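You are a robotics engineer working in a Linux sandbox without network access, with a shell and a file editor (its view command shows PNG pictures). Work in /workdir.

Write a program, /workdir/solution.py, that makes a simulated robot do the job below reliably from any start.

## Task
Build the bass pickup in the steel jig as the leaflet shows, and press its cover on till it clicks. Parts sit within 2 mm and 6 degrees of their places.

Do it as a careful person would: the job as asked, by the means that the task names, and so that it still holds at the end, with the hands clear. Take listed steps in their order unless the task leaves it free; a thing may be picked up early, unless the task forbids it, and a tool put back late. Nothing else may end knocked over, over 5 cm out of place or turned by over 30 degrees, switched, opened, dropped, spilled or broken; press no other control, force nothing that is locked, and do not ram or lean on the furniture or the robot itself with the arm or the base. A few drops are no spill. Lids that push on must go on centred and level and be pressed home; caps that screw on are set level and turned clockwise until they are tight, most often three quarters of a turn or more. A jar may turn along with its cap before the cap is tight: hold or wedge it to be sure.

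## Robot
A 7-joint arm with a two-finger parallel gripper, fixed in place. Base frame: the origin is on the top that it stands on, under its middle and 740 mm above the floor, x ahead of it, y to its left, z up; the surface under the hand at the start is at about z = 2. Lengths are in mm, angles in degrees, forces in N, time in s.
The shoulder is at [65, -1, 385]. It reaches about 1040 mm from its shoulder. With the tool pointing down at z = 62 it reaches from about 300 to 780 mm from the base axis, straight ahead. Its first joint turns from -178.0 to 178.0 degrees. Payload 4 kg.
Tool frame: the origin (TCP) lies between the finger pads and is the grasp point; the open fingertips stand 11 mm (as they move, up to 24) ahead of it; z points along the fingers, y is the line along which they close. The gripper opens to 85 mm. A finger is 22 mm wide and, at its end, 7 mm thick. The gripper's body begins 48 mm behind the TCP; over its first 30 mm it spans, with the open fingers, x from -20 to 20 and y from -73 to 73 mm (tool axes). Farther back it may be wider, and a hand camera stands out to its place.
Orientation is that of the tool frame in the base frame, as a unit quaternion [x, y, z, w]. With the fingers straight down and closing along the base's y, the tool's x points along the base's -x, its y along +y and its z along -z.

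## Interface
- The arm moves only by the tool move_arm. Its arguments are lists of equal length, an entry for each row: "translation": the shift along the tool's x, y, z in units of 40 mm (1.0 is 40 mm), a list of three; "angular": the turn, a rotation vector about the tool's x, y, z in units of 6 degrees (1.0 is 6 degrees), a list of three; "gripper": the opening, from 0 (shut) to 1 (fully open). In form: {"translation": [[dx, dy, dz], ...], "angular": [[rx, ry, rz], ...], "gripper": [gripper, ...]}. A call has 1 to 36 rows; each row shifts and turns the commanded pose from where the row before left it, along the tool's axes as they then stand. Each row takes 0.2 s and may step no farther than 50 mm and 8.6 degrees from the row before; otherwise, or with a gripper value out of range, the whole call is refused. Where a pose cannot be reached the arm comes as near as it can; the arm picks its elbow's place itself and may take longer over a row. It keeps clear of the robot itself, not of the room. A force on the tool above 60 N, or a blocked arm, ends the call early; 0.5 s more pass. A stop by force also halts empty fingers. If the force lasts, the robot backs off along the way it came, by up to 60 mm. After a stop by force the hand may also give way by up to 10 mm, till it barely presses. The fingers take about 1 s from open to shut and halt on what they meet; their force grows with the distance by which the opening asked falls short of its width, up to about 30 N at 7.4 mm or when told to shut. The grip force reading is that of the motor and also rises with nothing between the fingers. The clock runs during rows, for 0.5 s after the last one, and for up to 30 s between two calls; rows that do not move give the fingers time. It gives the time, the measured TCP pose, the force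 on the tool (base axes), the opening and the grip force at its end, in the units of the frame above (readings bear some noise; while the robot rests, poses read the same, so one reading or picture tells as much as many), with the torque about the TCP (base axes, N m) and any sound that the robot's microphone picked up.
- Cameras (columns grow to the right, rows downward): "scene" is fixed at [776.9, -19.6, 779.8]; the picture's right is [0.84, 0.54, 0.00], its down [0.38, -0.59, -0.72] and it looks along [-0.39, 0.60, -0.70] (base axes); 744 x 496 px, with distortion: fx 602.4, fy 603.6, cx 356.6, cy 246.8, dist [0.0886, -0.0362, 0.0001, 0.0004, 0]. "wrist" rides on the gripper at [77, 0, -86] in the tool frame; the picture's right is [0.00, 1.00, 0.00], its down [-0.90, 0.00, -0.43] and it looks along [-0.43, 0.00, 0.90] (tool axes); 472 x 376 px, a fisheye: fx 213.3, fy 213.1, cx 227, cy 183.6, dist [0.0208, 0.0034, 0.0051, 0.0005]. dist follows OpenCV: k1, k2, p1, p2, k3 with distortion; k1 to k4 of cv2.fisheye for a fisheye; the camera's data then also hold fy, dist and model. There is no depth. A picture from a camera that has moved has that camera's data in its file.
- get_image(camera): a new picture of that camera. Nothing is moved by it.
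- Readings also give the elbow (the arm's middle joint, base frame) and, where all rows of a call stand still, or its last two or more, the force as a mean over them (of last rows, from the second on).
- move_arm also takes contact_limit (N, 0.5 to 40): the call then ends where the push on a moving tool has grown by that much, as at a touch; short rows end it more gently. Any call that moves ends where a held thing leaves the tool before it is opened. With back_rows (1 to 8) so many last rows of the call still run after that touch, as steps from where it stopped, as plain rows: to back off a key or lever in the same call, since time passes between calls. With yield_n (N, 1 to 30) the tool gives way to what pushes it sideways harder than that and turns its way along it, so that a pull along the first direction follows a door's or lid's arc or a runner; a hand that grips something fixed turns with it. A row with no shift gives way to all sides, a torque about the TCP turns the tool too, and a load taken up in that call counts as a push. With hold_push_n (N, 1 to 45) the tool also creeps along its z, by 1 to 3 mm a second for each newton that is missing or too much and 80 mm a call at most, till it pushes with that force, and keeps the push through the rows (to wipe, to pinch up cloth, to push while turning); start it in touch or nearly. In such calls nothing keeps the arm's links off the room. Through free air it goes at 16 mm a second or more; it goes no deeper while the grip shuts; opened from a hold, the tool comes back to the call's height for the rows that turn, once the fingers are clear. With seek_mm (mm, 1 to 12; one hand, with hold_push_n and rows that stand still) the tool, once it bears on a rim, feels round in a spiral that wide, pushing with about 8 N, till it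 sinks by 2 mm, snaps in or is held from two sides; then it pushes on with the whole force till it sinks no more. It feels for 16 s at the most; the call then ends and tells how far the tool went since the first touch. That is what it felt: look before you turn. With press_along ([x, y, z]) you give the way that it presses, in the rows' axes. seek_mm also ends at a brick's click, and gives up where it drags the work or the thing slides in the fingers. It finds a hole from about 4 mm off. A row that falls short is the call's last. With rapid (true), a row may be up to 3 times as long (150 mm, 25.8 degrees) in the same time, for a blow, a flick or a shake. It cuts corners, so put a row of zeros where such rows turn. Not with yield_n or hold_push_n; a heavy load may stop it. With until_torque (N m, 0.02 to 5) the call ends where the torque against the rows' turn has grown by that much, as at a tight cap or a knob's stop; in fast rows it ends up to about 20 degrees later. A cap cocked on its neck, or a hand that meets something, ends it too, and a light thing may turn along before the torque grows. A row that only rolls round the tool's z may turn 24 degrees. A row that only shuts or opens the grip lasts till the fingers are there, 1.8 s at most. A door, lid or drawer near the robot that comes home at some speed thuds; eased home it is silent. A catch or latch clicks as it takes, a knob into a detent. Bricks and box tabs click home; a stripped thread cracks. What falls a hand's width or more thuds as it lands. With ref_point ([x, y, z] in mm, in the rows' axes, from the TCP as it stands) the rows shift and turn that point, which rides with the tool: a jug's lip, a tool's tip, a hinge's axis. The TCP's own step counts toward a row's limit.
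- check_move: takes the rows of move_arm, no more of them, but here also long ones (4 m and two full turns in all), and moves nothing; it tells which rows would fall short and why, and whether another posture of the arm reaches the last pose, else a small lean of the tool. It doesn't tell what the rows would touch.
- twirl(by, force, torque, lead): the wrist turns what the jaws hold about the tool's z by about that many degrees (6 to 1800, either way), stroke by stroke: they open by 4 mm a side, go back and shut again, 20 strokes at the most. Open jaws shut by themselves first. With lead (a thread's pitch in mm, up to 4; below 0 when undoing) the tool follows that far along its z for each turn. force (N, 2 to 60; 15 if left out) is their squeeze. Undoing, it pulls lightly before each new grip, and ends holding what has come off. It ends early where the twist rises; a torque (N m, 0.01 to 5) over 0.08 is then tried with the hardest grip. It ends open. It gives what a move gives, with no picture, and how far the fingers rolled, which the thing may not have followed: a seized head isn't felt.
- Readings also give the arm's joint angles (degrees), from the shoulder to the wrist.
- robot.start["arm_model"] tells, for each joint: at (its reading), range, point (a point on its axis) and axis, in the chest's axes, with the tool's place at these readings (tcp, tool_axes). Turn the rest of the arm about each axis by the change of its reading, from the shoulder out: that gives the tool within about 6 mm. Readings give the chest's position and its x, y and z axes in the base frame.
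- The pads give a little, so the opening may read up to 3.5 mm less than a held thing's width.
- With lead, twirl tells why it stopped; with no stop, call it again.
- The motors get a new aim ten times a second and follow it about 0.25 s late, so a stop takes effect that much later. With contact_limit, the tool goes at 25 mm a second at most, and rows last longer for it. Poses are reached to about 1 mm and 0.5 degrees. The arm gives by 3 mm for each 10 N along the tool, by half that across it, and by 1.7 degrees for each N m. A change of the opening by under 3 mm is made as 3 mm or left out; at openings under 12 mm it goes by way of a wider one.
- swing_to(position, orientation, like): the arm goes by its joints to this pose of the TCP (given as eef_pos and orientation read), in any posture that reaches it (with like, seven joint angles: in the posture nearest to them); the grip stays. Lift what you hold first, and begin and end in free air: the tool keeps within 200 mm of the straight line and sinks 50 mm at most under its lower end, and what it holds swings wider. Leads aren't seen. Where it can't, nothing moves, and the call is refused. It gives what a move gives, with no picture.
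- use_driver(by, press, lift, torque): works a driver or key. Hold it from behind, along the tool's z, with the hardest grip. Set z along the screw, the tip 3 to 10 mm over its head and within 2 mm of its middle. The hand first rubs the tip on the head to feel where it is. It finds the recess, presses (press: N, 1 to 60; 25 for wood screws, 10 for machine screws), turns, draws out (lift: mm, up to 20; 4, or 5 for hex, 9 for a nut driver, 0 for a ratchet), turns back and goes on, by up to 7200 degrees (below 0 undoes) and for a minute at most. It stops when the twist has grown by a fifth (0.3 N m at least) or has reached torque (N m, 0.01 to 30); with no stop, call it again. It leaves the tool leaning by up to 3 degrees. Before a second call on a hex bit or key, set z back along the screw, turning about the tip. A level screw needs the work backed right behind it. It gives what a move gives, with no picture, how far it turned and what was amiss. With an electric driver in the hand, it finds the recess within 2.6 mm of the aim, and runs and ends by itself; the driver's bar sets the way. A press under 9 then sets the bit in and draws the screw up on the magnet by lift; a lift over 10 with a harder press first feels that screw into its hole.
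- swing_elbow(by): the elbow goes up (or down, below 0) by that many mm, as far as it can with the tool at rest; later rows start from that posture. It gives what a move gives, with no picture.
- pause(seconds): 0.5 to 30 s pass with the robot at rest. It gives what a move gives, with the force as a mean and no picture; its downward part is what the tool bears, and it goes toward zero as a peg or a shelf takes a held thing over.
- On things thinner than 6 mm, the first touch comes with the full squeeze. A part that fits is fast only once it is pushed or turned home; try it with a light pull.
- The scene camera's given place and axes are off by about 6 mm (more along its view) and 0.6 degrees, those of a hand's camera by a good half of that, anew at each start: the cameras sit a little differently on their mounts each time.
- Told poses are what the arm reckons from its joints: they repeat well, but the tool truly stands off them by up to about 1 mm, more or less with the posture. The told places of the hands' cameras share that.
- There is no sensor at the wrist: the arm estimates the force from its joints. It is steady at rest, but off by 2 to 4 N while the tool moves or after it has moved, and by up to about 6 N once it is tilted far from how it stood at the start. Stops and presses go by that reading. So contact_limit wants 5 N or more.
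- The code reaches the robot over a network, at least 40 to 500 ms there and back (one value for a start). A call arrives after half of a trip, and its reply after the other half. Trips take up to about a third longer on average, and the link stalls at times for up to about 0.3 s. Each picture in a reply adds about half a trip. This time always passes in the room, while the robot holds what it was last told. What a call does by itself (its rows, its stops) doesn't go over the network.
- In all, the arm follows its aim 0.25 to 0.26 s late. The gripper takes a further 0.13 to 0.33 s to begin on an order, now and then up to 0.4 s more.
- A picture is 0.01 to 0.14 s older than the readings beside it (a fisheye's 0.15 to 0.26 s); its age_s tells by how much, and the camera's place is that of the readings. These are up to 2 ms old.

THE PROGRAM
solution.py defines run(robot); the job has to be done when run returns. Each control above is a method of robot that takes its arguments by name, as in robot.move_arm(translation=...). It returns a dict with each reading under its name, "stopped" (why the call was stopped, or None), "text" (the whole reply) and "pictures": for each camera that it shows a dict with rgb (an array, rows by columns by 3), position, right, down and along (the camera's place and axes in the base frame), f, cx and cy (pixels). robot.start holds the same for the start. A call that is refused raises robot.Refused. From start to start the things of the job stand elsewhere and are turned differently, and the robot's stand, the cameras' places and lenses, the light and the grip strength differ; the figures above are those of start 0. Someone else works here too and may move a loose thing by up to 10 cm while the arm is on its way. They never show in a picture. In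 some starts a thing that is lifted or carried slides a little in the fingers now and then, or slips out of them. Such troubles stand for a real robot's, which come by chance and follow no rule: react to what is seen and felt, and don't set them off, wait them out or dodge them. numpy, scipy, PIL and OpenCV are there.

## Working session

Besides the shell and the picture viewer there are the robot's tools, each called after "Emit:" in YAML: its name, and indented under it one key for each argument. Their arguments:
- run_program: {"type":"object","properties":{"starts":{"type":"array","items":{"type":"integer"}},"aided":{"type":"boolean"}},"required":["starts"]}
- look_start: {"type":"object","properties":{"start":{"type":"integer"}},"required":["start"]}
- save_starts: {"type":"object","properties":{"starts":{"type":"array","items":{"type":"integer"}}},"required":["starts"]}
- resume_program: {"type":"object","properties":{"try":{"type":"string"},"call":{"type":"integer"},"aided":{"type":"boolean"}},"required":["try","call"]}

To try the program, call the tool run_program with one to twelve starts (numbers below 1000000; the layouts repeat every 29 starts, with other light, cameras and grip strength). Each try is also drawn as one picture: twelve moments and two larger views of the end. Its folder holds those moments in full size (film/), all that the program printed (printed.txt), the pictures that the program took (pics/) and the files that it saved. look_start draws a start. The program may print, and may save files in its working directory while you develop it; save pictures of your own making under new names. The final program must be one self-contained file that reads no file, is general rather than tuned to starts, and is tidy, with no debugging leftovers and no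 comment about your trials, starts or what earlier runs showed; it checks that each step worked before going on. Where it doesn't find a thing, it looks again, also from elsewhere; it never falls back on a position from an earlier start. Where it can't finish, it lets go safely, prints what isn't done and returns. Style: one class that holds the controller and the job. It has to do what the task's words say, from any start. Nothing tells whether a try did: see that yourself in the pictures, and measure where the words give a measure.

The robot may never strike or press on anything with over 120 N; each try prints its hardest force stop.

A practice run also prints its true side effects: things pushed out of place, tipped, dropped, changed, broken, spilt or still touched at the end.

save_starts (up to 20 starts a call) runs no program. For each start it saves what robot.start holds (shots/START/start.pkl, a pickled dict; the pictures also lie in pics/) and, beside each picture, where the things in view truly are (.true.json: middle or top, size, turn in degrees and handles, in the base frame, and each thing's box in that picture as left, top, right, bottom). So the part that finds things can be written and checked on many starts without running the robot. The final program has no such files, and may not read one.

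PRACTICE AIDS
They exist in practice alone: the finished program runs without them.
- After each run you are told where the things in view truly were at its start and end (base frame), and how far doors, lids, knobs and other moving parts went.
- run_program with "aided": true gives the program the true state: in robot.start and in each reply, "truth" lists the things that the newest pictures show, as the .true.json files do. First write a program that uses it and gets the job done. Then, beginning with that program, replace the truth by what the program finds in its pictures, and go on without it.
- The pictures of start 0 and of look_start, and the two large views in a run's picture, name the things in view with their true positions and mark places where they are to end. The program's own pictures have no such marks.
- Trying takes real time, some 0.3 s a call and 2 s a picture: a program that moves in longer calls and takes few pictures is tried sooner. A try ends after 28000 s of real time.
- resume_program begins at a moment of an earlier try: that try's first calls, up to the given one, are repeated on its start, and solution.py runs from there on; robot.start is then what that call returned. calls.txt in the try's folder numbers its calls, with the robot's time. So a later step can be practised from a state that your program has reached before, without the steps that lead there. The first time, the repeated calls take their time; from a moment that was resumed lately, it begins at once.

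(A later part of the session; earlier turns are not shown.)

```bash
cd /workdir; cat src/d_fit.py src/e_find.py
```

```text
def make_view(picture, reading):
    """A wrist picture with the tool's pose and the opening at which it was taken."""
    axes = Rotation.from_matrix(np.array([picture["right"], picture["down"], picture["along"]]).T).as_matrix()
    light = 85 * (picture["rgb"].astype(np.float32) / 130) ** 1.5
    return SimpleNamespace(lens=picture, image=light, opening=reading["grip_width"], mount=MOUNT, held=[], margin=2.0,
                           tool=frame(axes @ MOUNT[:3, :3].T, reading["eef_pos"]))


def edge_terms(view, to_camera, points, tangents, weights, reach):
    """For a contour in a body's frame: how the body's steps change the edge offsets, the offsets, the weights."""
    offsets, slope, strength = edge_offsets(view, carry(to_camera, points), tangents @ to_camera[:3, :3].T, reach)
    slope = slope @ to_camera[:3, :3]
    return np.c_[slope, np.radians(np.cross(points, slope))], offsets, weights * strength


def calibrate(views):
    """Where the wrist camera truly sits on the hand, by the edges of the fingers in its pictures."""
    outlines, stiffness = [finger_contour(view.opening) for view in views], 0.3 / np.array([3, 3, 8, 0.3, 0.3, 0.3]) ** 2

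    def refine(mount, reaches):
        for reach in reaches:
            terms = [edge_terms(view, inverse(mount), *outline, reach) for view, outline in zip(views, outlines)]
            rows, offsets, weights = (np.concatenate(term) for term in zip(*terms))
            turning = rows[:, 3:] - np.radians(np.cross(mount[:3, 3], rows[:, :3]))
            rows = -np.c_[rows[:, :3] @ mount[:3, :3], turning @ mount[:3, :3]]
            step = robust_step(rows, offsets, weights, reach / 3, stiffness, untwist(inverse(MOUNT) @ mount))
            mount = mount @ twist(step)
        return np.sum(weights * np.exp(-((offsets - rows @ step) / 0.6) ** 2)), mount

    tries = [refine(MOUNT @ shift(*offset), (4, 2.5, 1.5)) for offset in grid(range(-6, 7, 3), range(-6, 7, 3), range(-12, 13, 6))]
    return refine(max(tries, key=lambda found: found[0])[1], (1.5, 1.5))[1]


FAR = (5, 3, 2, 1.5, 1.5)   # how many pixels away edges are sought, round by round, from a rough pose


def in_sight(view, points, blockers=()):
    """Which points (base frame) lie in the view with neither the hand nor a blocker (pose, boxes) before them."""
    camera = view.tool @ view.mount
    seen = in_picture(view.lens, project(view.lens, carry(inverse(camera), points)))
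    seen[seen] = ~hidden(points[seen], camera[:3, 3], view.tool, finger_blocks(view.opening), view.margin)
    for pose, blocks in blockers:
        seen[seen] = ~hidden(points[seen], camera[:3, 3], pose, blocks, 1.0)
    return seen


def body_terms(members, pose, view, reach, blockers):
    """The edge terms in one view of a rigid group of parts (kind, pose in the group), and its contour's weights."""
    to_camera = inverse(view.tool @ view.mount) @ pose
    pieces = []
    for index, (kind, seat) in enumerate(members):
        points, tangents, weights = contour(kind, inverse(to_camera @ seat)[:3, 3], view.lens["f"])
        above = [(pose @ other_seat, SHAPES[other].blocks) for other, other_seat in members[index + 1:]]
        seen = in_sight(view, carry(pose @ seat, points), [*blockers, *above])
        pieces.append((carry(seat, points[seen]), tangents[seen] @ seat[:3, :3].T, weights[seen]))
    points, tangents, weights = (np.concatenate(piece) for piece in zip(*pieces))
    return (*edge_terms(view, to_camera, points, tangents, weights, reach), weights) if len(points) > 5 else None


def fit(members, pose, views, spread, reaches=(4, 2.5, 1.5, 1.5), blockers=()):
    """Moves a group of parts till its edges lie on those in the views; `spread` tells how unsure its six freedoms are.

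    Gives the pose and the share of its visible edges that the pictures bear out.
    """
    first, score = pose, 0.0
    for reach in reaches:
        terms = [term for view in views if (term := body_terms(members, pose, view, reach, blockers))]
        if not terms:
            return first, 0.0
        rows, offsets, weights, expected = (np.concatenate(term) for term in zip(*terms))
        step = robust_step(rows, offsets, weights, reach / 3, 0.5 / np.square(spread), untwist(inverse(first) @ pose))
        pose = pose @ twist(step)
        score = np.sum(weights * np.exp(-((offsets - rows @ step) / 0.8) ** 2)) / (np.sum(expected) + 3)
    return pose, score


def locate(members, first, views, spread, scatter, good, blockers=()):
    """Improves a fit (pose, score) that is not good from poses scattered about it; far ones have to be clearly better."""
    def worth(found):
        return found[1] - 0.01 * np.sum((untwist(inverse(first[0]) @ found[0]) / scatter) ** 2)

    best, chance = first, np.random.default_rng(0)
    for share in (1, 1, 0.5):
        if best[1] < good:
            starts = [best[0] @ twist(step) for step in chance.normal(size=(30, 6)) * scatter * share]
            rough, _ = max((fit(members, start, views, scatter, (5, 3, 2), blockers) for start in starts), key=worth)
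            other = fit(members, rough, views, spread, (2, 1.5, 1.5), blockers)
            best = other if worth(other) > worth(best) + 0.02 else best
    return best


def alone(kind):
    return [(kind, np.eye(4))]
# ---------------------------------------------------------------- finding things

def ramp(values, low, high):
    return np.clip((values - low) / (high - low), 0, 1).astype(np.float32)


def chart(origin, half_x, half_y, cell):
    """A level raster about a pose; its arrays run along x first, then along y."""
    xs, ys = np.arange(-half_x, half_x + 1, cell), np.arange(-half_y, half_y + 1, cell)
    corner = origin @ shift(xs[0], ys[0])
    points = carry(origin, grid(xs, ys, [0])).reshape(len(xs), len(ys), 3) * [1, 1, 0]
    return SimpleNamespace(corner=corner, cell=cell, points=points)


def cells(area, points):
    index = np.rint(carry(inverse(area.corner), points)[..., :2] / area.cell).astype(int)
    return tuple(np.clip(index[..., axis], 0, area.points.shape[axis] - 1) for axis in (0, 1))


def best_places(area, evidence, half, count, step=6):
    """The poses of the rectangles that are fullest of the evidence and clearest of it around, with their scores."""
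    gap, rim = 1.5 * area.cell, 5 * area.cell
    span = np.arange(-(reach := int((np.hypot(*half[:2]) + rim) / area.cell) + 1), reach + 1) * area.cell
    offsets = grid(span, span, [0]).reshape(len(span), len(span), 3)
    best, angles = np.full(evidence.shape, -1.0), np.zeros(evidence.shape)
    for angle in range(0, 180, step):
        beyond = (np.abs(carry(turn("z", -angle), offsets))[..., :2] - half[:2]).max(axis=-1)
        inside, around = beyond < 0, (beyond > gap) & (beyond < rim)
        score = cv2.filter2D(evidence, -1, (inside / inside.sum() - around / around.sum()).astype(np.float32))
        angles[score > best], best = angle, np.maximum(best, score)
    places = []
    for _ in range(count):
        i, j = np.unravel_index(best.argmax(), best.shape)
        places.append((area.corner @ shift(i * area.cell, j * area.cell) @ turn("z", angles[i, j]), best[i, j]))
        best[np.linalg.norm(area.points - area.points[i, j], axis=-1) < max(1.6 * half[1], 9)] = -1
    return places


def find_board(pictures):
    """The blue board's pose from pictures of any camera, or None if they show too little of it."""
    area = chart(np.eye(4), 1000, 1000, 8)
    blue, shown = np.zeros((2, *area.points.shape[:2]), bool)
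    for picture in pictures:
        camera = frame(np.array([picture["right"], picture["down"], picture["along"]]).T, picture["position"])
        pixels = project(picture, carry(inverse(camera), area.points + BOARD_MIDDLE_Z * UP))
        colour = sample(cv2.GaussianBlur(picture["rgb"].astype(np.float32), (0, 0), 1.5), pixels)
        tint, seen = chroma(colour), in_picture(picture, pixels)
        blue |= seen & (tint[..., 0] > 0.16) & (np.abs(tint[..., 1]) < 0.2) & (colour[..., 2] > 60)
        shown |= seen
    (pose, score), = best_places(area, np.where(shown, blue, 0.3).astype(np.float32), SHAPES["board"].half, 1, step=3)
    if pose[:2, 0] @ pose[:2, 3] < 0:
        pose = pose @ turn("z", 180)
    return pose @ shift(z=BOARD_MIDDLE_Z) if score > 0.4 else None


def measure_board(views, guess):
    """The board's pose in views from above, first by its colour and then by its edges."""
    rough = find_board([view.lens for view in views])
    return fit(alone("board"), guess if rough is None else rough, views, (15, 15, 2, 0.01, 0.01, 3), (12, 8, 5, 3, 2))[0]


def colours(view):
    """How far each pixel is grey, dark, brass, board or mat, and wood; the board in the picture sets the white."""
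    rgb = cv2.GaussianBlur(view.lens["rgb"].astype(np.float32), (0, 0), 0.6)
    tint, light = chroma(rgb), rgb.mean(axis=2)
    board = (tint[..., 0] > 0.16) & (np.abs(tint[..., 1]) < 0.17) & (light > 50)
    if board.sum() > 500:
        tint, light = tint - np.median(tint[board], axis=0) + [0.45, 0.02], light * 125 / np.median(light[board])
    blue, green = tint[..., 0], tint[..., 1]
    warm = ramp(-blue, 0.3, 0.5)
    ground = ramp(blue / 0.45 + green / 0.55, 0.35, 0.75) * (1 - warm)
    grey = 1 - ground - warm
    brass = np.maximum(ramp(green - 0.25 * blue, 0.25, 0.45) * warm, ramp(rgb[..., 1], 225, 245) * 0.7)
    wood = ramp(-blue, 0.25, 0.35) * ramp(blue, -1.0, -0.85) * ramp(-np.abs(green + 0.05), -0.17, -0.1) * ramp(light, 50, 65)
    dark = (1 - ground) * ramp(-light, -125, -95)
    return dict(grey=grey, dark=dark, light=grey * ramp(light, 95, 135), brass=brass, ground=ground, wood=wood,
                copper=ramp(-blue, 0.55, 0.85) * ramp(-green, -0.25, -0.15),
                steel=(1 - ramp(np.hypot(blue, green), 0.18, 0.34)) * ramp(light, 55, 105))


def overhead(views, area, height, names, blockers=()):
    """Colours as the views show them on a level at that height: stacks of maps, not a number where unseen."""
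    points, stacks = area.points + np.multiply.outer(height, UP), {}
    for view in views:
        pixels = project(view.lens, carry(inverse(view.tool @ view.mount), points))
        seen = in_sight(view, points, [*view.held, *blockers])
        for name in names:
            stacks.setdefault(name, []).append(np.where(seen, sample(view.colours[name], pixels), np.nan))
    return {name: np.array(stack) for name, stack in stacks.items()}


def mean_map(stack):
    return (np.nansum(stack, axis=0) / (np.isfinite(stack).sum(axis=0) + 0.05)).astype(np.float32)


def ground_height(board, points):
    """The height of the board's top where it lies, and of the mat under it elsewhere."""
    half = SHAPES["board"].half
    on_board = np.all(np.abs(carry(inverse(board), points)[..., :2]) < half[:2], axis=-1)
    return board[2, 3] + np.where(on_board, half[2], -half[2])


def footprint(area, look, pose, margin):
    """The cells that lie under a part."""
    level = turn("z", -heading(pose[:, 0]))
    half = np.abs(level[:3, :3] @ pose[:3, :3]) @ SHAPES[look].half
    return np.all(np.abs(carry(level, area.points - pose[:3, 3])[..., :2]) < half[:2] + margin, axis=-1)


def telltale(colour, half, height, spread, sure):
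    """How a part is told: by a patch of colour at a height over the floor (None: it varies), by how far
    its six freedoms may stray from a first guess, and by the share of its edges that a close view shows."""
    return SimpleNamespace(colour=colour, half=np.array(half), height=height, spread=np.array(spread), sure=sure)


LOOKS = {
    "jig": telltale("grey", (75, 40), None, (3, 3, 3, 8, 8, 5), 0.4),
    "plate": telltale("brass", (55, 26), None, (6, 6, 6, 12, 12, 8), 0.6),
    "cover": telltale("light", (45, 24), None, (6, 6, 6, 12, 12, 8), 0.6),
    "magnet": telltale("dark", (38, 16), None, (6, 6, 6, 4, 6, 8), 0.6),
    "coil": telltale("dark", (41, 10.4), None, (6, 6, 6, 12, 12, 8), 0.5),
    "lying coil": telltale("copper", (40, 5.3), 20, (4, 0.3, 4, 1, 8, 2), 0.5),
    "pole": telltale("steel", (4.2, 4.2), 20, (3, 3, 0.7, 3, 3, 0.01), 0.35),
    "lying pole": telltale("steel", (10, 3.4), 6.5, (3, 3, 0.5, 0.01, 0.5, 12), 0.35),
}
PLAIN, DOUBTFUL = 0.52, 0.3   # merits above which a find is trusted, and below which it is a last resort


def fit_loose(look, place, area, floor, views):
    """The best fit of a part near a place on the plan, whatever it rests on: its pose and score."""
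    half, spread, flat = SHAPES[look].half, LOOKS[look].spread, moved(place, -place[2, 3] * UP)
    grounds = np.unique(floor[cells(area, carry(flat, grid((-6, 0, 6), (-6, 0, 6), [0])))].round())
    top = floor[cells(area, carry(flat, grid(np.linspace(-1, 1, 9), (-1, 0, 1), [0]) * half))].max()

    def weighed(found):
        pose, score = found
        if "pole" not in look:
            return found
        misfit = np.abs(floor[cells(area, carry(pose, grid((-2, 2), (-2, 2), [0])))] + half[2] - pose[2, 3]).min()
        return pose, score * (1 - 0.7 * ramp(misfit, 3, 7))

    if "pole" in look:
        stances = [shift(z=ground + half[2]) for ground in grounds]
    elif look == "lying coil":
        stances = [shift(z=ground + half[1]) @ turn("x", 90) for ground in grounds]
    else:
        stances = [shift(z=top + half[2] + rise) for rise in (-8, 0, 8)]
        stances += [shift(z=top + half[2] + rise) @ turn(axis, angle) for rise in (-3, 5) for axis in "xy" for angle in (-14, 14)]
        if look == "coil":
            stances += [shift(0, aside, top + 3) @ turn("x", angle) for aside in (-4, 4) for angle in (-40, -25, 25, 40)]
        if look == "cover":
            stances += [shift(z=top - 2) @ turn("x", angle) for angle in (-28, 28)]
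    rough = [fit(alone(look), flat @ stance, views, spread, (3, 2) if "pole" in look else (6, 4, 2.5)) for stance in stances]
    rough.sort(key=lambda found: -found[1] * ("lying" in look or tilt(found[0]) < 50))
    fine = [weighed(fit(alone(look), pose, views, spread, (2, 1.5, 1.5))) for pose, _ in rough[:3]]
    best = max(fine, key=lambda found: found[1])
    return best if LOOKS[look].height else locate(alone(look), best, views, spread, (14, 5, 5, 12, 12, 10), 0.7)


def colour_share(points, views, colour):
    """How far the views that show all of the points show a colour there."""
    shares = [sample(view.colours[colour], project(view.lens, carry(inverse(view.tool @ view.mount), points))[None]).mean()
              for view in views if in_sight(view, points, view.held).all()]
    return np.mean(shares or [0])


def pole_colour(look, pose, views, colour):
    """How evenly the views show a colour on the upper face of a pole piece."""
    face = grid((-2, 0, 2), (-2, 0, 2), [10]) if look == "pole" else grid(range(-7, 8, 2), (-1, 1), [1.7])
    return colour_share(carry(pose, face), views, colour)


def pole_likeness(look, pose, views):
    """How much a find looks like a pole piece: steel all over and, if it lies, with no more steel beside it."""
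    flanks = [carry(pose, grid(range(-6, 7, 3), [side], [0])) for side in (-9, 9) if look == "lying pole"]
    beside = max((colour_share(flank, views, "steel") for flank in flanks), default=0)
    return pole_colour(look, pose, views, "steel") ** 2 * (1 - 0.7 * beside)


def candidates(kind, count, views, area, floor, taken, guesses=()):
    """Parts of a kind, fitted at the guessed places and where its colour shows on free cells, each with a merit."""
    found = []
    for look, sign in [(look, sign) for look, sign in LOOKS.items() if look.endswith(kind)]:
        maps = overhead(views, area, floor + sign.height if sign.height else floor.max() + 9, (sign.colour, "ground"))
        evidence = np.where(taken, -0.3, 0.7 * mean_map(maps[sign.colour]) - 0.3 * mean_map(maps["ground"]))
        places = best_places(area, evidence.astype(np.float32), sign.half, count)
        for place, match in places + [(guess, 0.6) for guess in guesses]:
            if match > 0.3:
                pose, score = fit_loose(look, place, area, floor, views)
                match *= pole_likeness(look, pose, views) if kind == "pole" else 1
                sunk = floor[cells(area, pose[:3, 3])] + SHAPES[look].half.min() - pose[2, 3]
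                if sunk < (20 if kind == "cover" else 7):   # only the hollow cover fits over other things
                    found.append(SimpleNamespace(kind=kind, look=look, pose=pose, score=score, merit=match * score))
    return found


def outline_support(poses, view):
    """For many poses of a pole piece: how well the view shows an edge all round it, and steel within."""
    placed = (inverse(view.tool @ view.mount) @ poses).astype(np.float32)
    axis, middle = placed[:, None, :3, 2], placed[:, None, :3, 3]
    axis = axis * -np.sign(np.sum(axis * middle, axis=-1, keepdims=True))
    side = unit(np.cross(axis, middle))
    half = np.float32([(10, 45), (10, 75), (10, 105), (10, 135), (-7, 90), (-2, 90), (2, 90), (7, 90)]) - np.repeat([[0, 0], [0, 90]], 4, 0)
    along, around = np.vstack([half, half * [-1, 1] + [0, 180]]).astype(np.float32).T[..., None]
    rim = np.trunc(along / 10)
    out = side * np.cos(np.radians(around)) + np.cross(side, axis) * np.sin(np.radians(around))
    inner, outer = (sample(view.image, project(view.lens, middle + axis * (along + gap * rim) + out * (4.5 + gap)))
                    for gap in (-0.9, 0.9))
    edges = np.linalg.norm(inner - outer, axis=-1) / (5 + 0.3 * (inner + outer).mean(axis=-1))
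    steel = sample(view.colours["steel"], project(view.lens, middle + axis * np.float32([[-7], [-2], [2], [7], [10]])))
    sides = np.minimum(edges, 1).reshape(-1, 4, 4).mean(axis=2)
    return (sides.mean(axis=1) + sides.min(axis=1)) * (1 + steel.mean(axis=1)) / 4


def stranded_poles(views, places, mouths):
    """Pole pieces, found by their outlines, that stand or lie at these places or are cocked in a bore's mouth."""
    ways = np.array([shift(z=10), *shift(z=4.75) @ turn("z", np.arange(0, 180, 15)) @ turn("y", 90)])
    bearing, lean, height = grid(range(0, 360, 20), (15, 30, 45), (4, 6, 8)).T
    cocked = turn("z", bearing) @ turn("y", lean) @ frame(place=np.outer(height, UP))
    poses = np.vstack([(frame(place=places)[:, None] @ ways).reshape(-1, 4, 4), *(mouth @ cocked for mouth in mouths)])
    support, found = np.mean([outline_support(poses, view) for view in views], axis=0), []
    for _ in range(24):
        start = poses[support.argmax()]
        support[(np.linalg.norm((poses - start)[:, :3, 3], axis=1) < 4) & (np.abs(poses[:, :3, 2] @ start[:3, 2]) > 0.8)] = 0
        lean = 7 * (10 < tilt(start) < 80)
        pose, score = fit(alone("pole"), start, views, (2, 2, 2, 1 + lean, 1 + lean, 0.01), (2.5, 2, 1.5))
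        merit = score * np.mean([outline_support(pose[None], view) for view in views]) * (0.85 if lean else 1)
        look = "lying pole" if tilt(start) > 80 else "pole"
        if look == "lying pole":
            pose = frame(place=pose[:3, 3]) @ turn("z", heading(pose[:, 2]))
        found.append(SimpleNamespace(kind="pole", look=look, pose=pose, score=score, merit=merit))
    return found


def choose(found, count, least, area, taken, ghosts):
    """The best of the candidates that overlap nothing taken, whose cells are then taken too.

    A candidate counts less for each ghost near it: a place where a part was sought in vain.
    """
    for part in found:
        reach = 1.5 * SHAPES[part.look].half.max()
        part.merit *= 0.7 ** sum(np.linalg.norm(ghost - part.pose[:3, 3]) < reach for ghost in ghosts)
    chosen = []
    for part in sorted(found, key=lambda part: -part.merit):
        overlap = np.mean([*taken[footprint(area, part.look, part.pose, -2)], 0])
        if len(chosen) < count and part.merit > least and overlap < 0.3:
            taken |= footprint(area, part.look, part.pose, 3)
            chosen.append(part)
    return chosen


def find_parts(views, board, area, wanted, jig, ghosts):
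    """The loose parts that the views show beside a known jig: the plain ones first, and no more than are wanted."""
    floor, parts = ground_height(board, area.points), []
    taken = np.zeros(floor.shape, bool) if jig is None else footprint(area, "jig", jig, 3)
    for least, kind in itertools.product((PLAIN, 0.1), ("jig", "plate", "cover", "magnet", "coil", "pole")):
        count = wanted[kind] - sum(part.kind == kind for part in parts)
        tries = 2 * count + (20 if kind == "pole" and least < PLAIN else 3)
        found = candidates(kind, tries, views, area, floor, taken) if count else []
        for part in found:
            on_board = inverse(board) @ part.pose
            part.merit *= 1 - 0.65 * ramp(np.max(np.abs(on_board[:3, 3]) - SHAPES["board"].half), 35, 90)
            if part.look == "lying coil" and on_board[:2, 2] @ (on_board[:2, 3] * [1, 4]) < 0:
                part.pose = part.pose @ turn("x", 180)   # one that toppled off the board turns its top outward
        parts += choose(found, count, least, area, taken, ghosts)
    return parts
```

```bash
cd /workdir; cat src/f_plan.py; sed -n 1,200p src/j_job.py
```

```text
# ---------------------------------------------------------------- room and paths

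def skin(blocks, spacing):
    """Points on the faces of boxes."""
    points = []
    for low, high in np.array(blocks, float):
        lattice = grid(*(np.linspace(a, b, int((b - a) / spacing) + 2) for a, b in zip(low, high)))
        points.append(lattice[np.any((lattice == low) | (lattice == high), axis=1)])
    return np.vstack(points)


SKINS = {look: skin(body.blocks, 1.5) for look, body in SHAPES.items() if look != "board"}
ROUGH_SKINS = {look: skin(body.blocks, 7.0) for look, body in SHAPES.items() if look != "board"}
HAND_BODY = np.vstack(
    [skin([((-20, -73, -78), (20, 73, -48)), ((55, -14, -112), (97, 14, -75)), ((-57, -17, -112), (-30, 17, -78))], 15)]
    + [carry(turn("z", np.arange(0, 360, 24)), [[45 if back < 200 else 62, 0, -back]])[:, 0] for back in range(92, 360, 28)])


def hand_points(*openings):
    """Points on the hand and wrist (tool frame), with the fingers at each of these openings."""
    fingers = []
    for opening in openings:
        gap, tip = opening / 2, fingertip(opening)
        fingers += [grid(np.linspace(-11, 11, 7), gap + np.array([0, 3.5, 7]), [tip]),
                    grid((-11, 11), (gap, gap + 7), tip - np.arange(4, 37, 5)),
                    grid((-8, 0, 8), [gap + 11], [tip - 6]), grid((-8, 8), [gap + 14.5], tip - np.arange(10, 30, 6))]
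        fingers += [grid((-16, 0, 16), [y], [z]) for y, z in np.linspace((gap + 18, tip - 28), (62 + gap / 4, -42), 5)]
    fingers = np.vstack(fingers)
    return np.vstack([fingers, fingers * [1, -1, 1], HAND_BODY])


def clearance(area, heights, poses, points):
    """How high above a height map the lowest of the points stands, for each pose that carries them."""
    placed = carry(poses, points)
    return (placed[..., 2] - heights[cells(area, placed)]).min(axis=-1)


def hull(mask, seed):
    """The convex hull of the patch of a mask that the seed overlaps most."""
    solid = cv2.morphologyEx(mask.astype(np.uint8), cv2.MORPH_OPEN, np.ones((3, 3)))
    _, labels = cv2.connectedComponents(cv2.morphologyEx(solid, cv2.MORPH_CLOSE, np.ones((5, 5))))
    patch = labels == np.bincount(labels[seed & (labels > 0)], minlength=1).argmax()
    outline = cv2.convexHull(cv2.findNonZero(patch.astype(np.uint8)))
    return cv2.fillConvexPoly(np.zeros(mask.shape, np.uint8), outline, 1) > 0


def suspected_heights(views, board, area, bodies):
    """How high whatever may stand that is neither bare table nor a known body: low on the mat, tall beside it.

    The mat's rim counts as uneven, so that nothing is set down near the table's edge.
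    """
    ground = ground_height(board, area.points)
    maps = overhead(views, area, ground + 2, ("ground", "wood"), [(pose, SHAPES[look].blocks) for look, pose in bodies])
    soft, wood = (np.nan_to_num(maps[colour]).max(axis=0) > 0.7 for colour in ("ground", "wood"))
    on_board = ground > board[2, 3]
    mat, table = hull(soft, on_board), hull(soft | wood, on_board)
    inner, middle = (cv2.erode(mat.astype(np.uint8), np.ones((size, size))) > 0 for size in (7, 35))
    known = cv2.dilate(body_heights(area, bodies), np.ones((3, 3))) > 0
    fixtures = inner & ~soft & ~known & np.isfinite(maps["ground"]).any(axis=0)
    clutter = cv2.morphologyEx((table & ~mat & ~soft & ~wood).astype(np.uint8), cv2.MORPH_OPEN, np.ones((9, 9)))
    away = area.cell * cv2.distanceTransform((~mat).astype(np.uint8), cv2.DIST_L2, 3)
    tall = cv2.dilate(clutter, np.ones((9, 9))) * ~mat * np.clip(1.4 * (away - 60), 110, 280)
    return ground + np.maximum(8 * cv2.dilate(fixtures.astype(np.uint8), np.ones((2, 2))) + 1.5 * ~(middle | on_board), tall)


def body_heights(area, bodies):
    heights = np.full(area.points.shape[:2], -50, np.float32)
    for look, pose in bodies:
        points = carry(pose, SKINS[look])
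        np.maximum.at(heights, cells(area, points), points[:, 2])
    return cv2.dilate(heights, cv2.getStructuringElement(cv2.MORPH_CROSS, (3, 3)))


def lean_and_bearing(pose):
    """Splits a tool's orientation into a lean from straight down (a rotation vector) and the camera's bearing."""
    axis = np.cross(-UP, pose[:3, 2])
    lean = unit(axis) * np.degrees(np.arctan2(np.linalg.norm(axis), -pose[2, 2]))
    return lean, heading(Rotation.from_rotvec(-lean, degrees=True).apply(pose[:3, 0]))


def line(start, end, step, angle=7.5, roll=None):
    """Tool poses in even steps to the end. Given the wrist's present roll, it never winds through its stop."""
    (lean0, bearing0), (lean1, bearing1) = lean_and_bearing(start), lean_and_bearing(end)
    swing = wrap(bearing1 - bearing0)
    if roll is not None:
        out0, out1 = heading(start[:, 3]), heading(end[:, 3])
        swing = wrap(out1 - out0) + wrap(bearing1 - out1) - roll - wrap(bearing0 - out0 - roll)
    turning = np.hypot(swing, np.linalg.norm(lean1 - lean0))
    count = int(max(np.linalg.norm(end[:3, 3] - start[:3, 3]) / step, turning / angle)) + 1
    share = np.arange(1, count + 1)[:, None] / count
    leans = Rotation.from_rotvec(lean0 + share * (lean1 - lean0), degrees=True).as_matrix()
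    return frame(leans, start[:3, 3] + share * (end[:3, 3] - start[:3, 3])) @ hand_down(bearing0 + share[:, 0] * swing)


# ---------------------------------------------------------------- grasps

GRIPS = {   # how far down its side the fingertips best take a part, the least that will do, and the room under them
    "magnet": (5.0, 2.5, 1.2), "plate": (6.5, 3.5, 0.8), "coil": (5.5, 3.0, 1.2), "lying coil": (8.0, 5.0, 1.2),
    "pole": (8.0, 4.5, 1.2), "lying pole": (8.5, 6.5, 1.2), "cover": (10.0, 3.0, 1.2),
}


def face_up(pose):
    return pose if pose[2, 2] >= 0 else pose @ turn("x", 180)


def grip_frames(part):
    """The boxes of a part on which the fingers may close along y from above.

    Each has a pose, a half size, a cost, and the angle by which the closing fingers swing the part round.
    """
    pose, half = face_up(part.pose), SHAPES[part.look].half
    if part.look == "pole":
        return [(pose @ turn("z", angle), half, 0, 0) for angle in range(0, 180, 15)]
    if part.look == "lying coil":
        return [(face_up(part.pose @ turn("x", 90)), half[[0, 2, 1]], 0, 0)]
    frames = [(pose, half, 0, 0)]
    if part.look == "plate":
        pegs, slant = np.array([1.5, np.hypot(PEG_X, ROW_Y) + 1.5, 4.6]), np.degrees(np.arctan2(PEG_X, ROW_Y))
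        return frames + [(pose @ shift(z=5.9) @ turn("z", angle), pegs, 20, 0) for angle in (slant, -slant)]
    if part.look != "cover":
        frames.append((pose @ turn("z", 90), half[[1, 0, 2]], 75 if part.look == "coil" else 60, 0))
    for swing in (-36, -27, -18, 18, 27, 36) if part.look != "lying pole" else ():
        span = (half[1] + 11 * abs(np.sin(np.radians(swing)))) / np.cos(np.radians(swing))
        frames.append((pose @ turn("z", swing), np.array([11, span, half[2]]), 30 + 0.7 * abs(swing), swing))
    return frames


def grasp_choices(look, base, half):
    """Tool poses that close on a box along its y, and their costs. A lying pole's sides are taken aslant, to stand it up."""
    deeper, leans, rolls = (0, 5) if look == "coil" else [0], range(-30, 51, 5), (0, -4, 4, -8, 8, -12, 12)
    alongs = [x for x in (0, -6, 6, -12, 12, -20, 20, -28, 28) if x == 0 or abs(x) < half[0] - 11]
    narrow = half[0] < 5
    aslant = look == "lying pole" and not narrow
    if narrow:
        rolls, alongs = [0], (0, -6, 6)
    elif aslant:
        leans, rolls, alongs = [-45, -40, -35, -30, -15, 0, 15, 30, 45, 50, 55, 60], (0, -8, 8), range(-9, 10)
    side, lean, roll, along, depth = grid((0, 180), leans, rolls, alongs, np.add(deeper, GRIPS[look][0])).T
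    contact = np.c_[-7 * np.clip(lean / 25, -1, 1), 0 * lean, np.full(len(lean), fingertip(2 * half[1]))]
    under = (11 - np.abs(contact[:, 0])) * np.abs(np.sin(np.radians(lean)))
    places = base @ frame(place=np.c_[along, 0 * along, half[2] - depth + under])
    hands = turn("z", side) @ turn("x", 180) @ turn("y", lean) @ frame(place=-contact)
    costs = 2 * np.abs(roll) + 0.2 * roll ** 2
    if not aslant:
        costs += np.where(lean < 0, 0.3, 0.15) * np.abs(lean) + 0.004 * lean ** 2 + (2 if narrow else 0.4) * np.abs(along)
    if narrow:
        costs[np.abs(contact[:, 0] - along * np.cos(np.radians(side))) > 7.1] = np.inf
    return places @ turn("x", roll) @ hands, costs


def approach(tools):
    """The steepest way up along which fingers slide off what stands between them."""
    return unit(UP - tools[..., :3, 1] * tools[..., 2:3, 1])


def bite(tools, base, half):
    """How far down its sides both fingertips reach on a part: at their deepest, and with regard to their width."""
    edges = carry(inverse(base) @ tools, grid(range(-11, 12, 2), (-half[1], half[1]), [fingertip(2 * half[1])]))
    edges = edges.reshape(len(tools), -1, 2, 3)
    beside = np.abs(edges[..., 0]) < half[0] + 1
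    depths = np.maximum(half[2] - edges[..., 2], 0) * beside
    deepest, mean = depths.max(axis=1), depths.sum(axis=1) / np.maximum(beside.sum(axis=1), 1)
    return deepest.min(axis=1), np.sqrt(deepest * mean).min(axis=1)


def held_length(holds):
    """How much of a lying pole's axis lies between the pads, for each of its poses in the tool's frame."""
    axis = carry(holds, grid(np.arange(-9.25, 9.5, 0.5), [0], [0]))
    return 0.5 * np.sum((np.abs(axis[..., 0]) < 11) & (axis[..., 2] < fingertip(9.5)), axis=-1)
# ---------------------------------------------------------------- the job

def step(seats, base, entry, slide):
    """A leaflet step: the seats in the jig's frame, the part they lie on, how high over its seat
    a part first meets the others, and how far it may slide home by itself."""
    return SimpleNamespace(seats=np.array(seats), base=base, entry=entry, slide=slide)


STEPS = {
    "magnet": step([shift(z=9)], "jig", 6, 2.5),
    "plate": step([shift(z=13.25)], "jig", 8, 1.5),
    "coil": step([shift(0, y, 21) for y in (-ROW_Y, ROW_Y)], "plate", 13, 7),
    "pole": step([shift(x, y, 22) for x, y in BORES], "coil", 15.5, 11),
    "cover": step([shift(z=22.5)], "plate", 17, 1.5),
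}
TOUCH = 7.0
LOOSE_HEIGHT = 22.0
LET_GO = 5.5
DRAG = 24.0
PRESS_OPENING = 74.0
FELT_HOME, FELT_EMPTY = 1.8, -3.8
TOO_HEAVY = 7.0
MOST_ROUNDS, MOST_SETBACKS = 60, 12


class PickupBuilder:
    """Moves the arm, keeps a picture of the work, and builds the pickup part by part.

    Whatever goes otherwise than planned raises InterruptedError, upon which the work is surveyed anew.
    """

    def __init__(self, robot):
        self.robot, self.reading, self.opening = robot, robot.start, FULL_OPENING
        model = robot.start["arm_model"]
        joints = np.array([*model["point"], model["tcp"]])
        self.shoulder = np.r_[joints[0, :2], joints[1, 2]] + robot.start["chest position"]
        self.links = np.linalg.norm(np.diff(joints[[1, 3, 5, 7]], axis=0), axis=1)
        self.aim = self.tool
        self.mount = self.board = self.area = self.suspects = self.jig = self.held = None
        self.loose, self.built, self.missed, self.ghosts, self.touches = [], alone("jig"), [], [], []
        self.sounds, self.zigzag = "", -1

    # ------------------------------------------------------------ the arm

    @property
    def tool(self):
        return frame(Rotation.from_quat(self.reading["orientation"]).as_matrix(), self.reading["eef_pos"])

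    def wrist(self, tools):
        return tools[..., :3, 3] - self.links[2] * tools[..., :3, 2] - self.shoulder

    def strain(self, tools):
        """How awkward tool poses are for the arm with its elbow up; infinite where it can't take them."""
        wrist, (upper, fore, _) = self.wrist(tools), self.links
        stretch = np.linalg.norm(wrist, axis=-1)
        elbow = np.arccos(np.clip((stretch ** 2 - upper ** 2 - fore ** 2) / (2 * upper * fore), -1, 1))
        pitch = np.arccos(wrist[:, 2] / stretch) - np.arctan2(fore * np.sin(elbow), upper + fore * np.cos(elbow)) + elbow
        hand = inverse(turn("z", heading(wrist)) @ turn("y", np.degrees(pitch))) @ tools
        swivel, bend = np.abs(heading(hand[:, :, 2])), np.degrees(np.arccos(np.clip(hand[:, 2, 2], -1, 1)))
        roll = np.abs(heading(hand[:, 2] * [1, -1, 1, 1]))
        facing = np.abs(wrap(heading(tools[:, :, 0]) - heading(tools[:, :, 3])))
        cost = (0.03 * roll + 0.3 * np.maximum(roll - 90, 0) + 0.5 * np.maximum(stretch - 700, 0)
                + np.maximum(28 - bend, 0) + 0.3 * np.maximum(swivel - 80, 0))
        fine = (stretch > 270) & (stretch < 719) & (bend > 12) & (bend < 110) & (swivel < 130) & (roll < 150) & (facing < 150)
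        return np.where(fine, cost, np.inf)

    def within_reach(self, tools):
        """The poses, drawn in toward the arm as far as they are out of its reach."""
        wrist = self.wrist(tools)
        excess = np.linalg.norm(wrist, axis=-1, keepdims=True) - 721
        return moved(tools, -unit(wrist * [1, 1, 0]) * np.maximum(excess, 0))

    def move(self, poses, opening=None, **options):
        """Runs a row to each pose, with one opening or one for each. False if a touch ended it.

        The arm lands a little off the pose it was told, each time otherwise, so the rows start from
        that commanded pose, which the readings correct only by a share.
        """
        openings = np.broadcast_to(np.minimum(self.opening if opening is None else opening, FULL_OPENING), len(poses))
        self.opening = openings[-1]
        for first in range(0, len(poses), 36):
            stops = np.array([self.aim, *poses[first:first + 36]])
            rows = np.array([untwist(inverse(a) @ b) for a, b in zip(stops, stops[1:])])
            self.reading = self.robot.move_arm(
                translation=(rows[:, :3] / 40).tolist(), angular=(rows[:, 3:] / 6).tolist(),
                gripper=(openings[first:first + 36] / FULL_OPENING).tolist(), **options)
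            self.sounds += self.reading.get("heard", "")
            miss, stopped = untwist(inverse(stops[-1]) @ self.tool), self.reading["stopped"]
            dbg('  move', len(rows), stops[-1][:3, 3], miss, np.int32(self.reading['joint angles']), self.reading['clock'], self.reading['grip_width'], self.reading['wrist_force'], self.reading.get('heard',''), (stopped or '')[:60], [l for l in self.reading['text'].split('\n') if l.split(':')[0] not in self.reading and not l.startswith('joints allow')] or '')
            if "out of reach" in self.reading["text"]:
                stopped = "a pose was out of reach"
            if not stopped:
                free = np.linalg.norm(self.reading["wrist_force"]) < 7
                self.aim = stops[-1] @ twist(0.3 * free * miss)
            elif "as was asked" in stopped:
                way = unit(stops[-1, :3, 3] - stops[(len(stops) - 1) // 2, :3, 3])
                self.aim = moved(stops[-1], way * (way @ (self.tool - stops[-1])[:3, 3]))
                return False
            else:
                self.aim = self.tool
                if self.held or "left the tool" not in stopped:
                    raise InterruptedError(stopped)
                return self.glide(poses[-1], 8)
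        return True

    def glide(self, target, step=15.0, **options):
        return self.move(line(self.aim, target, step, angle=min(2 * step, 6)), **options)

    def creep(self, near, target, force=TOUCH, **options):
        """Goes to the nearer pose, then slowly on to the target. False if a touch of that force ended it."""
        return self.move([*line(self.aim, near, 5, angle=4), *line(near, target, 1.3)], contact_limit=force, **options)

    def rise(self, height):
        self.glide(self.within_reach(moved(self.aim, height * UP)), height / 4)

    def grip(self, opening):
        self.move([self.aim], opening)
        return self.reading["grip_width"]

    def lift_elbow(self):
        """Turning the hand makes the elbow sink sideways; this raises it again."""
        if abs(self.reading["joint angles"][2]) > 35:
            self.reading = self.robot.swing_elbow(by=250)
            self.aim = self.tool
            dbg('  elbow', np.int32(self.reading['joint angles']), self.reading['clock'], self.reading['stopped'])

    def probe(self):
        """The points of the hand and its load that must stay clear of things."""
        points = hand_points(self.reading["grip_width"])
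        if self.held:
            points = np.vstack([points, carry(self.held.hold, ROUGH_SKINS[self.held.look])])
        return points

    def travel(self, target, opening=None):
        """Up, across and down to a pose, no higher than the hand and its load need to be."""
        start, roll = self.aim, self.reading["joint angles"][6]
        across = line(start, target, 32, roll=roll)
        rise = 0.0
        if self.suspects is not None:
            points = np.vstack([self.probe(), hand_points(opening or self.opening)])
            heights = np.maximum(cv2.dilate(self.heights()[1], np.ones((7, 7))), self.board[2, 3] + LOOSE_HEIGHT)
            rise = np.clip(10 - clearance(self.area, heights, line(start, target, 6, 3, roll), points).min(), 0, 130)
        path = across
        if rise > 2:
            up, over = line(start, moved(start, rise * UP), 25), moved(across, rise * UP)
            path = np.concatenate([up, up[-1:], over, over[-1:], line(over[-1], target, 25)])
        if opening is not None and len(path) < (wait := int(abs(opening - self.reading["grip_width"]) / 15) + 2):
            path = np.concatenate([path, [target] * (wait - len(path))])
        self.move(self.within_reach(path), opening)
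        self.lift_elbow()

    # ------------------------------------------------------------ seeing

    def look(self):
        """A wrist picture, taken once the arm has come to rest."""
        self.reading = self.robot.pause(seconds=0.5)
        view = make_view(self.robot.get_image(camera="wrist")["pictures"]["wrist"], self.reading)
        view.mount = MOUNT if self.mount is None else self.mount
        if self.held:
            view.held = [(view.tool @ self.held.hold, SHAPES[self.held.look].blocks)]
        return view

    def viewpoint(self, camera, bearing):
        """The tool pose that puts the camera at a place, leaning no more than the arm's reach asks."""
        tools = hand_down(bearing) @ turn("y", np.arange(0, 41, 5))
        tools[:, :3, 3] = camera - tools[:, :3, :3] @ MOUNT[:3, 3]
        return self.within_reach(tools[np.argmin(np.maximum(np.linalg.norm(self.wrist(tools), axis=1), 715))])

    def bodies(self, without=None):
        """All that stands on the table as (look, pose)."""
        stack = [] if self.jig is None else [(kind, self.jig @ seat) for kind, seat in self.built]
        return stack + [(part.look, part.pose) for part in self.loose if part is not without]

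    def heights(self, without=None):
        """Two height maps: of what is known to be there, and of that with what is suspected."""
        ground = cv2.dilate(ground_height(self.board, self.area.points), np.ones((2, 2)))
        firm = np.maximum(ground, body_heights(self.area, self.bodies(without)))
        return firm, np.maximum(firm, self.suspects)

    def seek_board(self):
        """Finds the board in the first pictures, or else in new ones with the arm swung aside."""
        self.board = find_board(self.robot.start["pictures"].values())
        for swing in (35, -70, -35, 70):
            if self.board is None:
                self.glide(turn("z", swing) @ self.aim, 30)
                self.board = find_board([self.robot.get_image(camera=name)["pictures"][name] for name in ("scene", "wrist")])
        if self.board is None:
            raise InterruptedError("the board was not found")

    def survey(self):
        """Flies over the board, each time on the other zigzag, and finds the jig and the loose parts."""
        views, self.zigzag = [], -self.zigzag
        for along, across, opening in zip(range(-190, 211, 80), (-65, 65) * 3, (85, 60, 30, 55, 30, 60)):
            place = carry(self.board, [along, self.zigzag * across, 254])
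            self.travel(self.viewpoint(place, heading(self.board[:, 0])), None if self.held else opening)
            views.append(self.look())
        if self.mount is None:
            self.mount = calibrate(views)
        for view in views:
            view.mount, view.colours = self.mount, colours(view)
```

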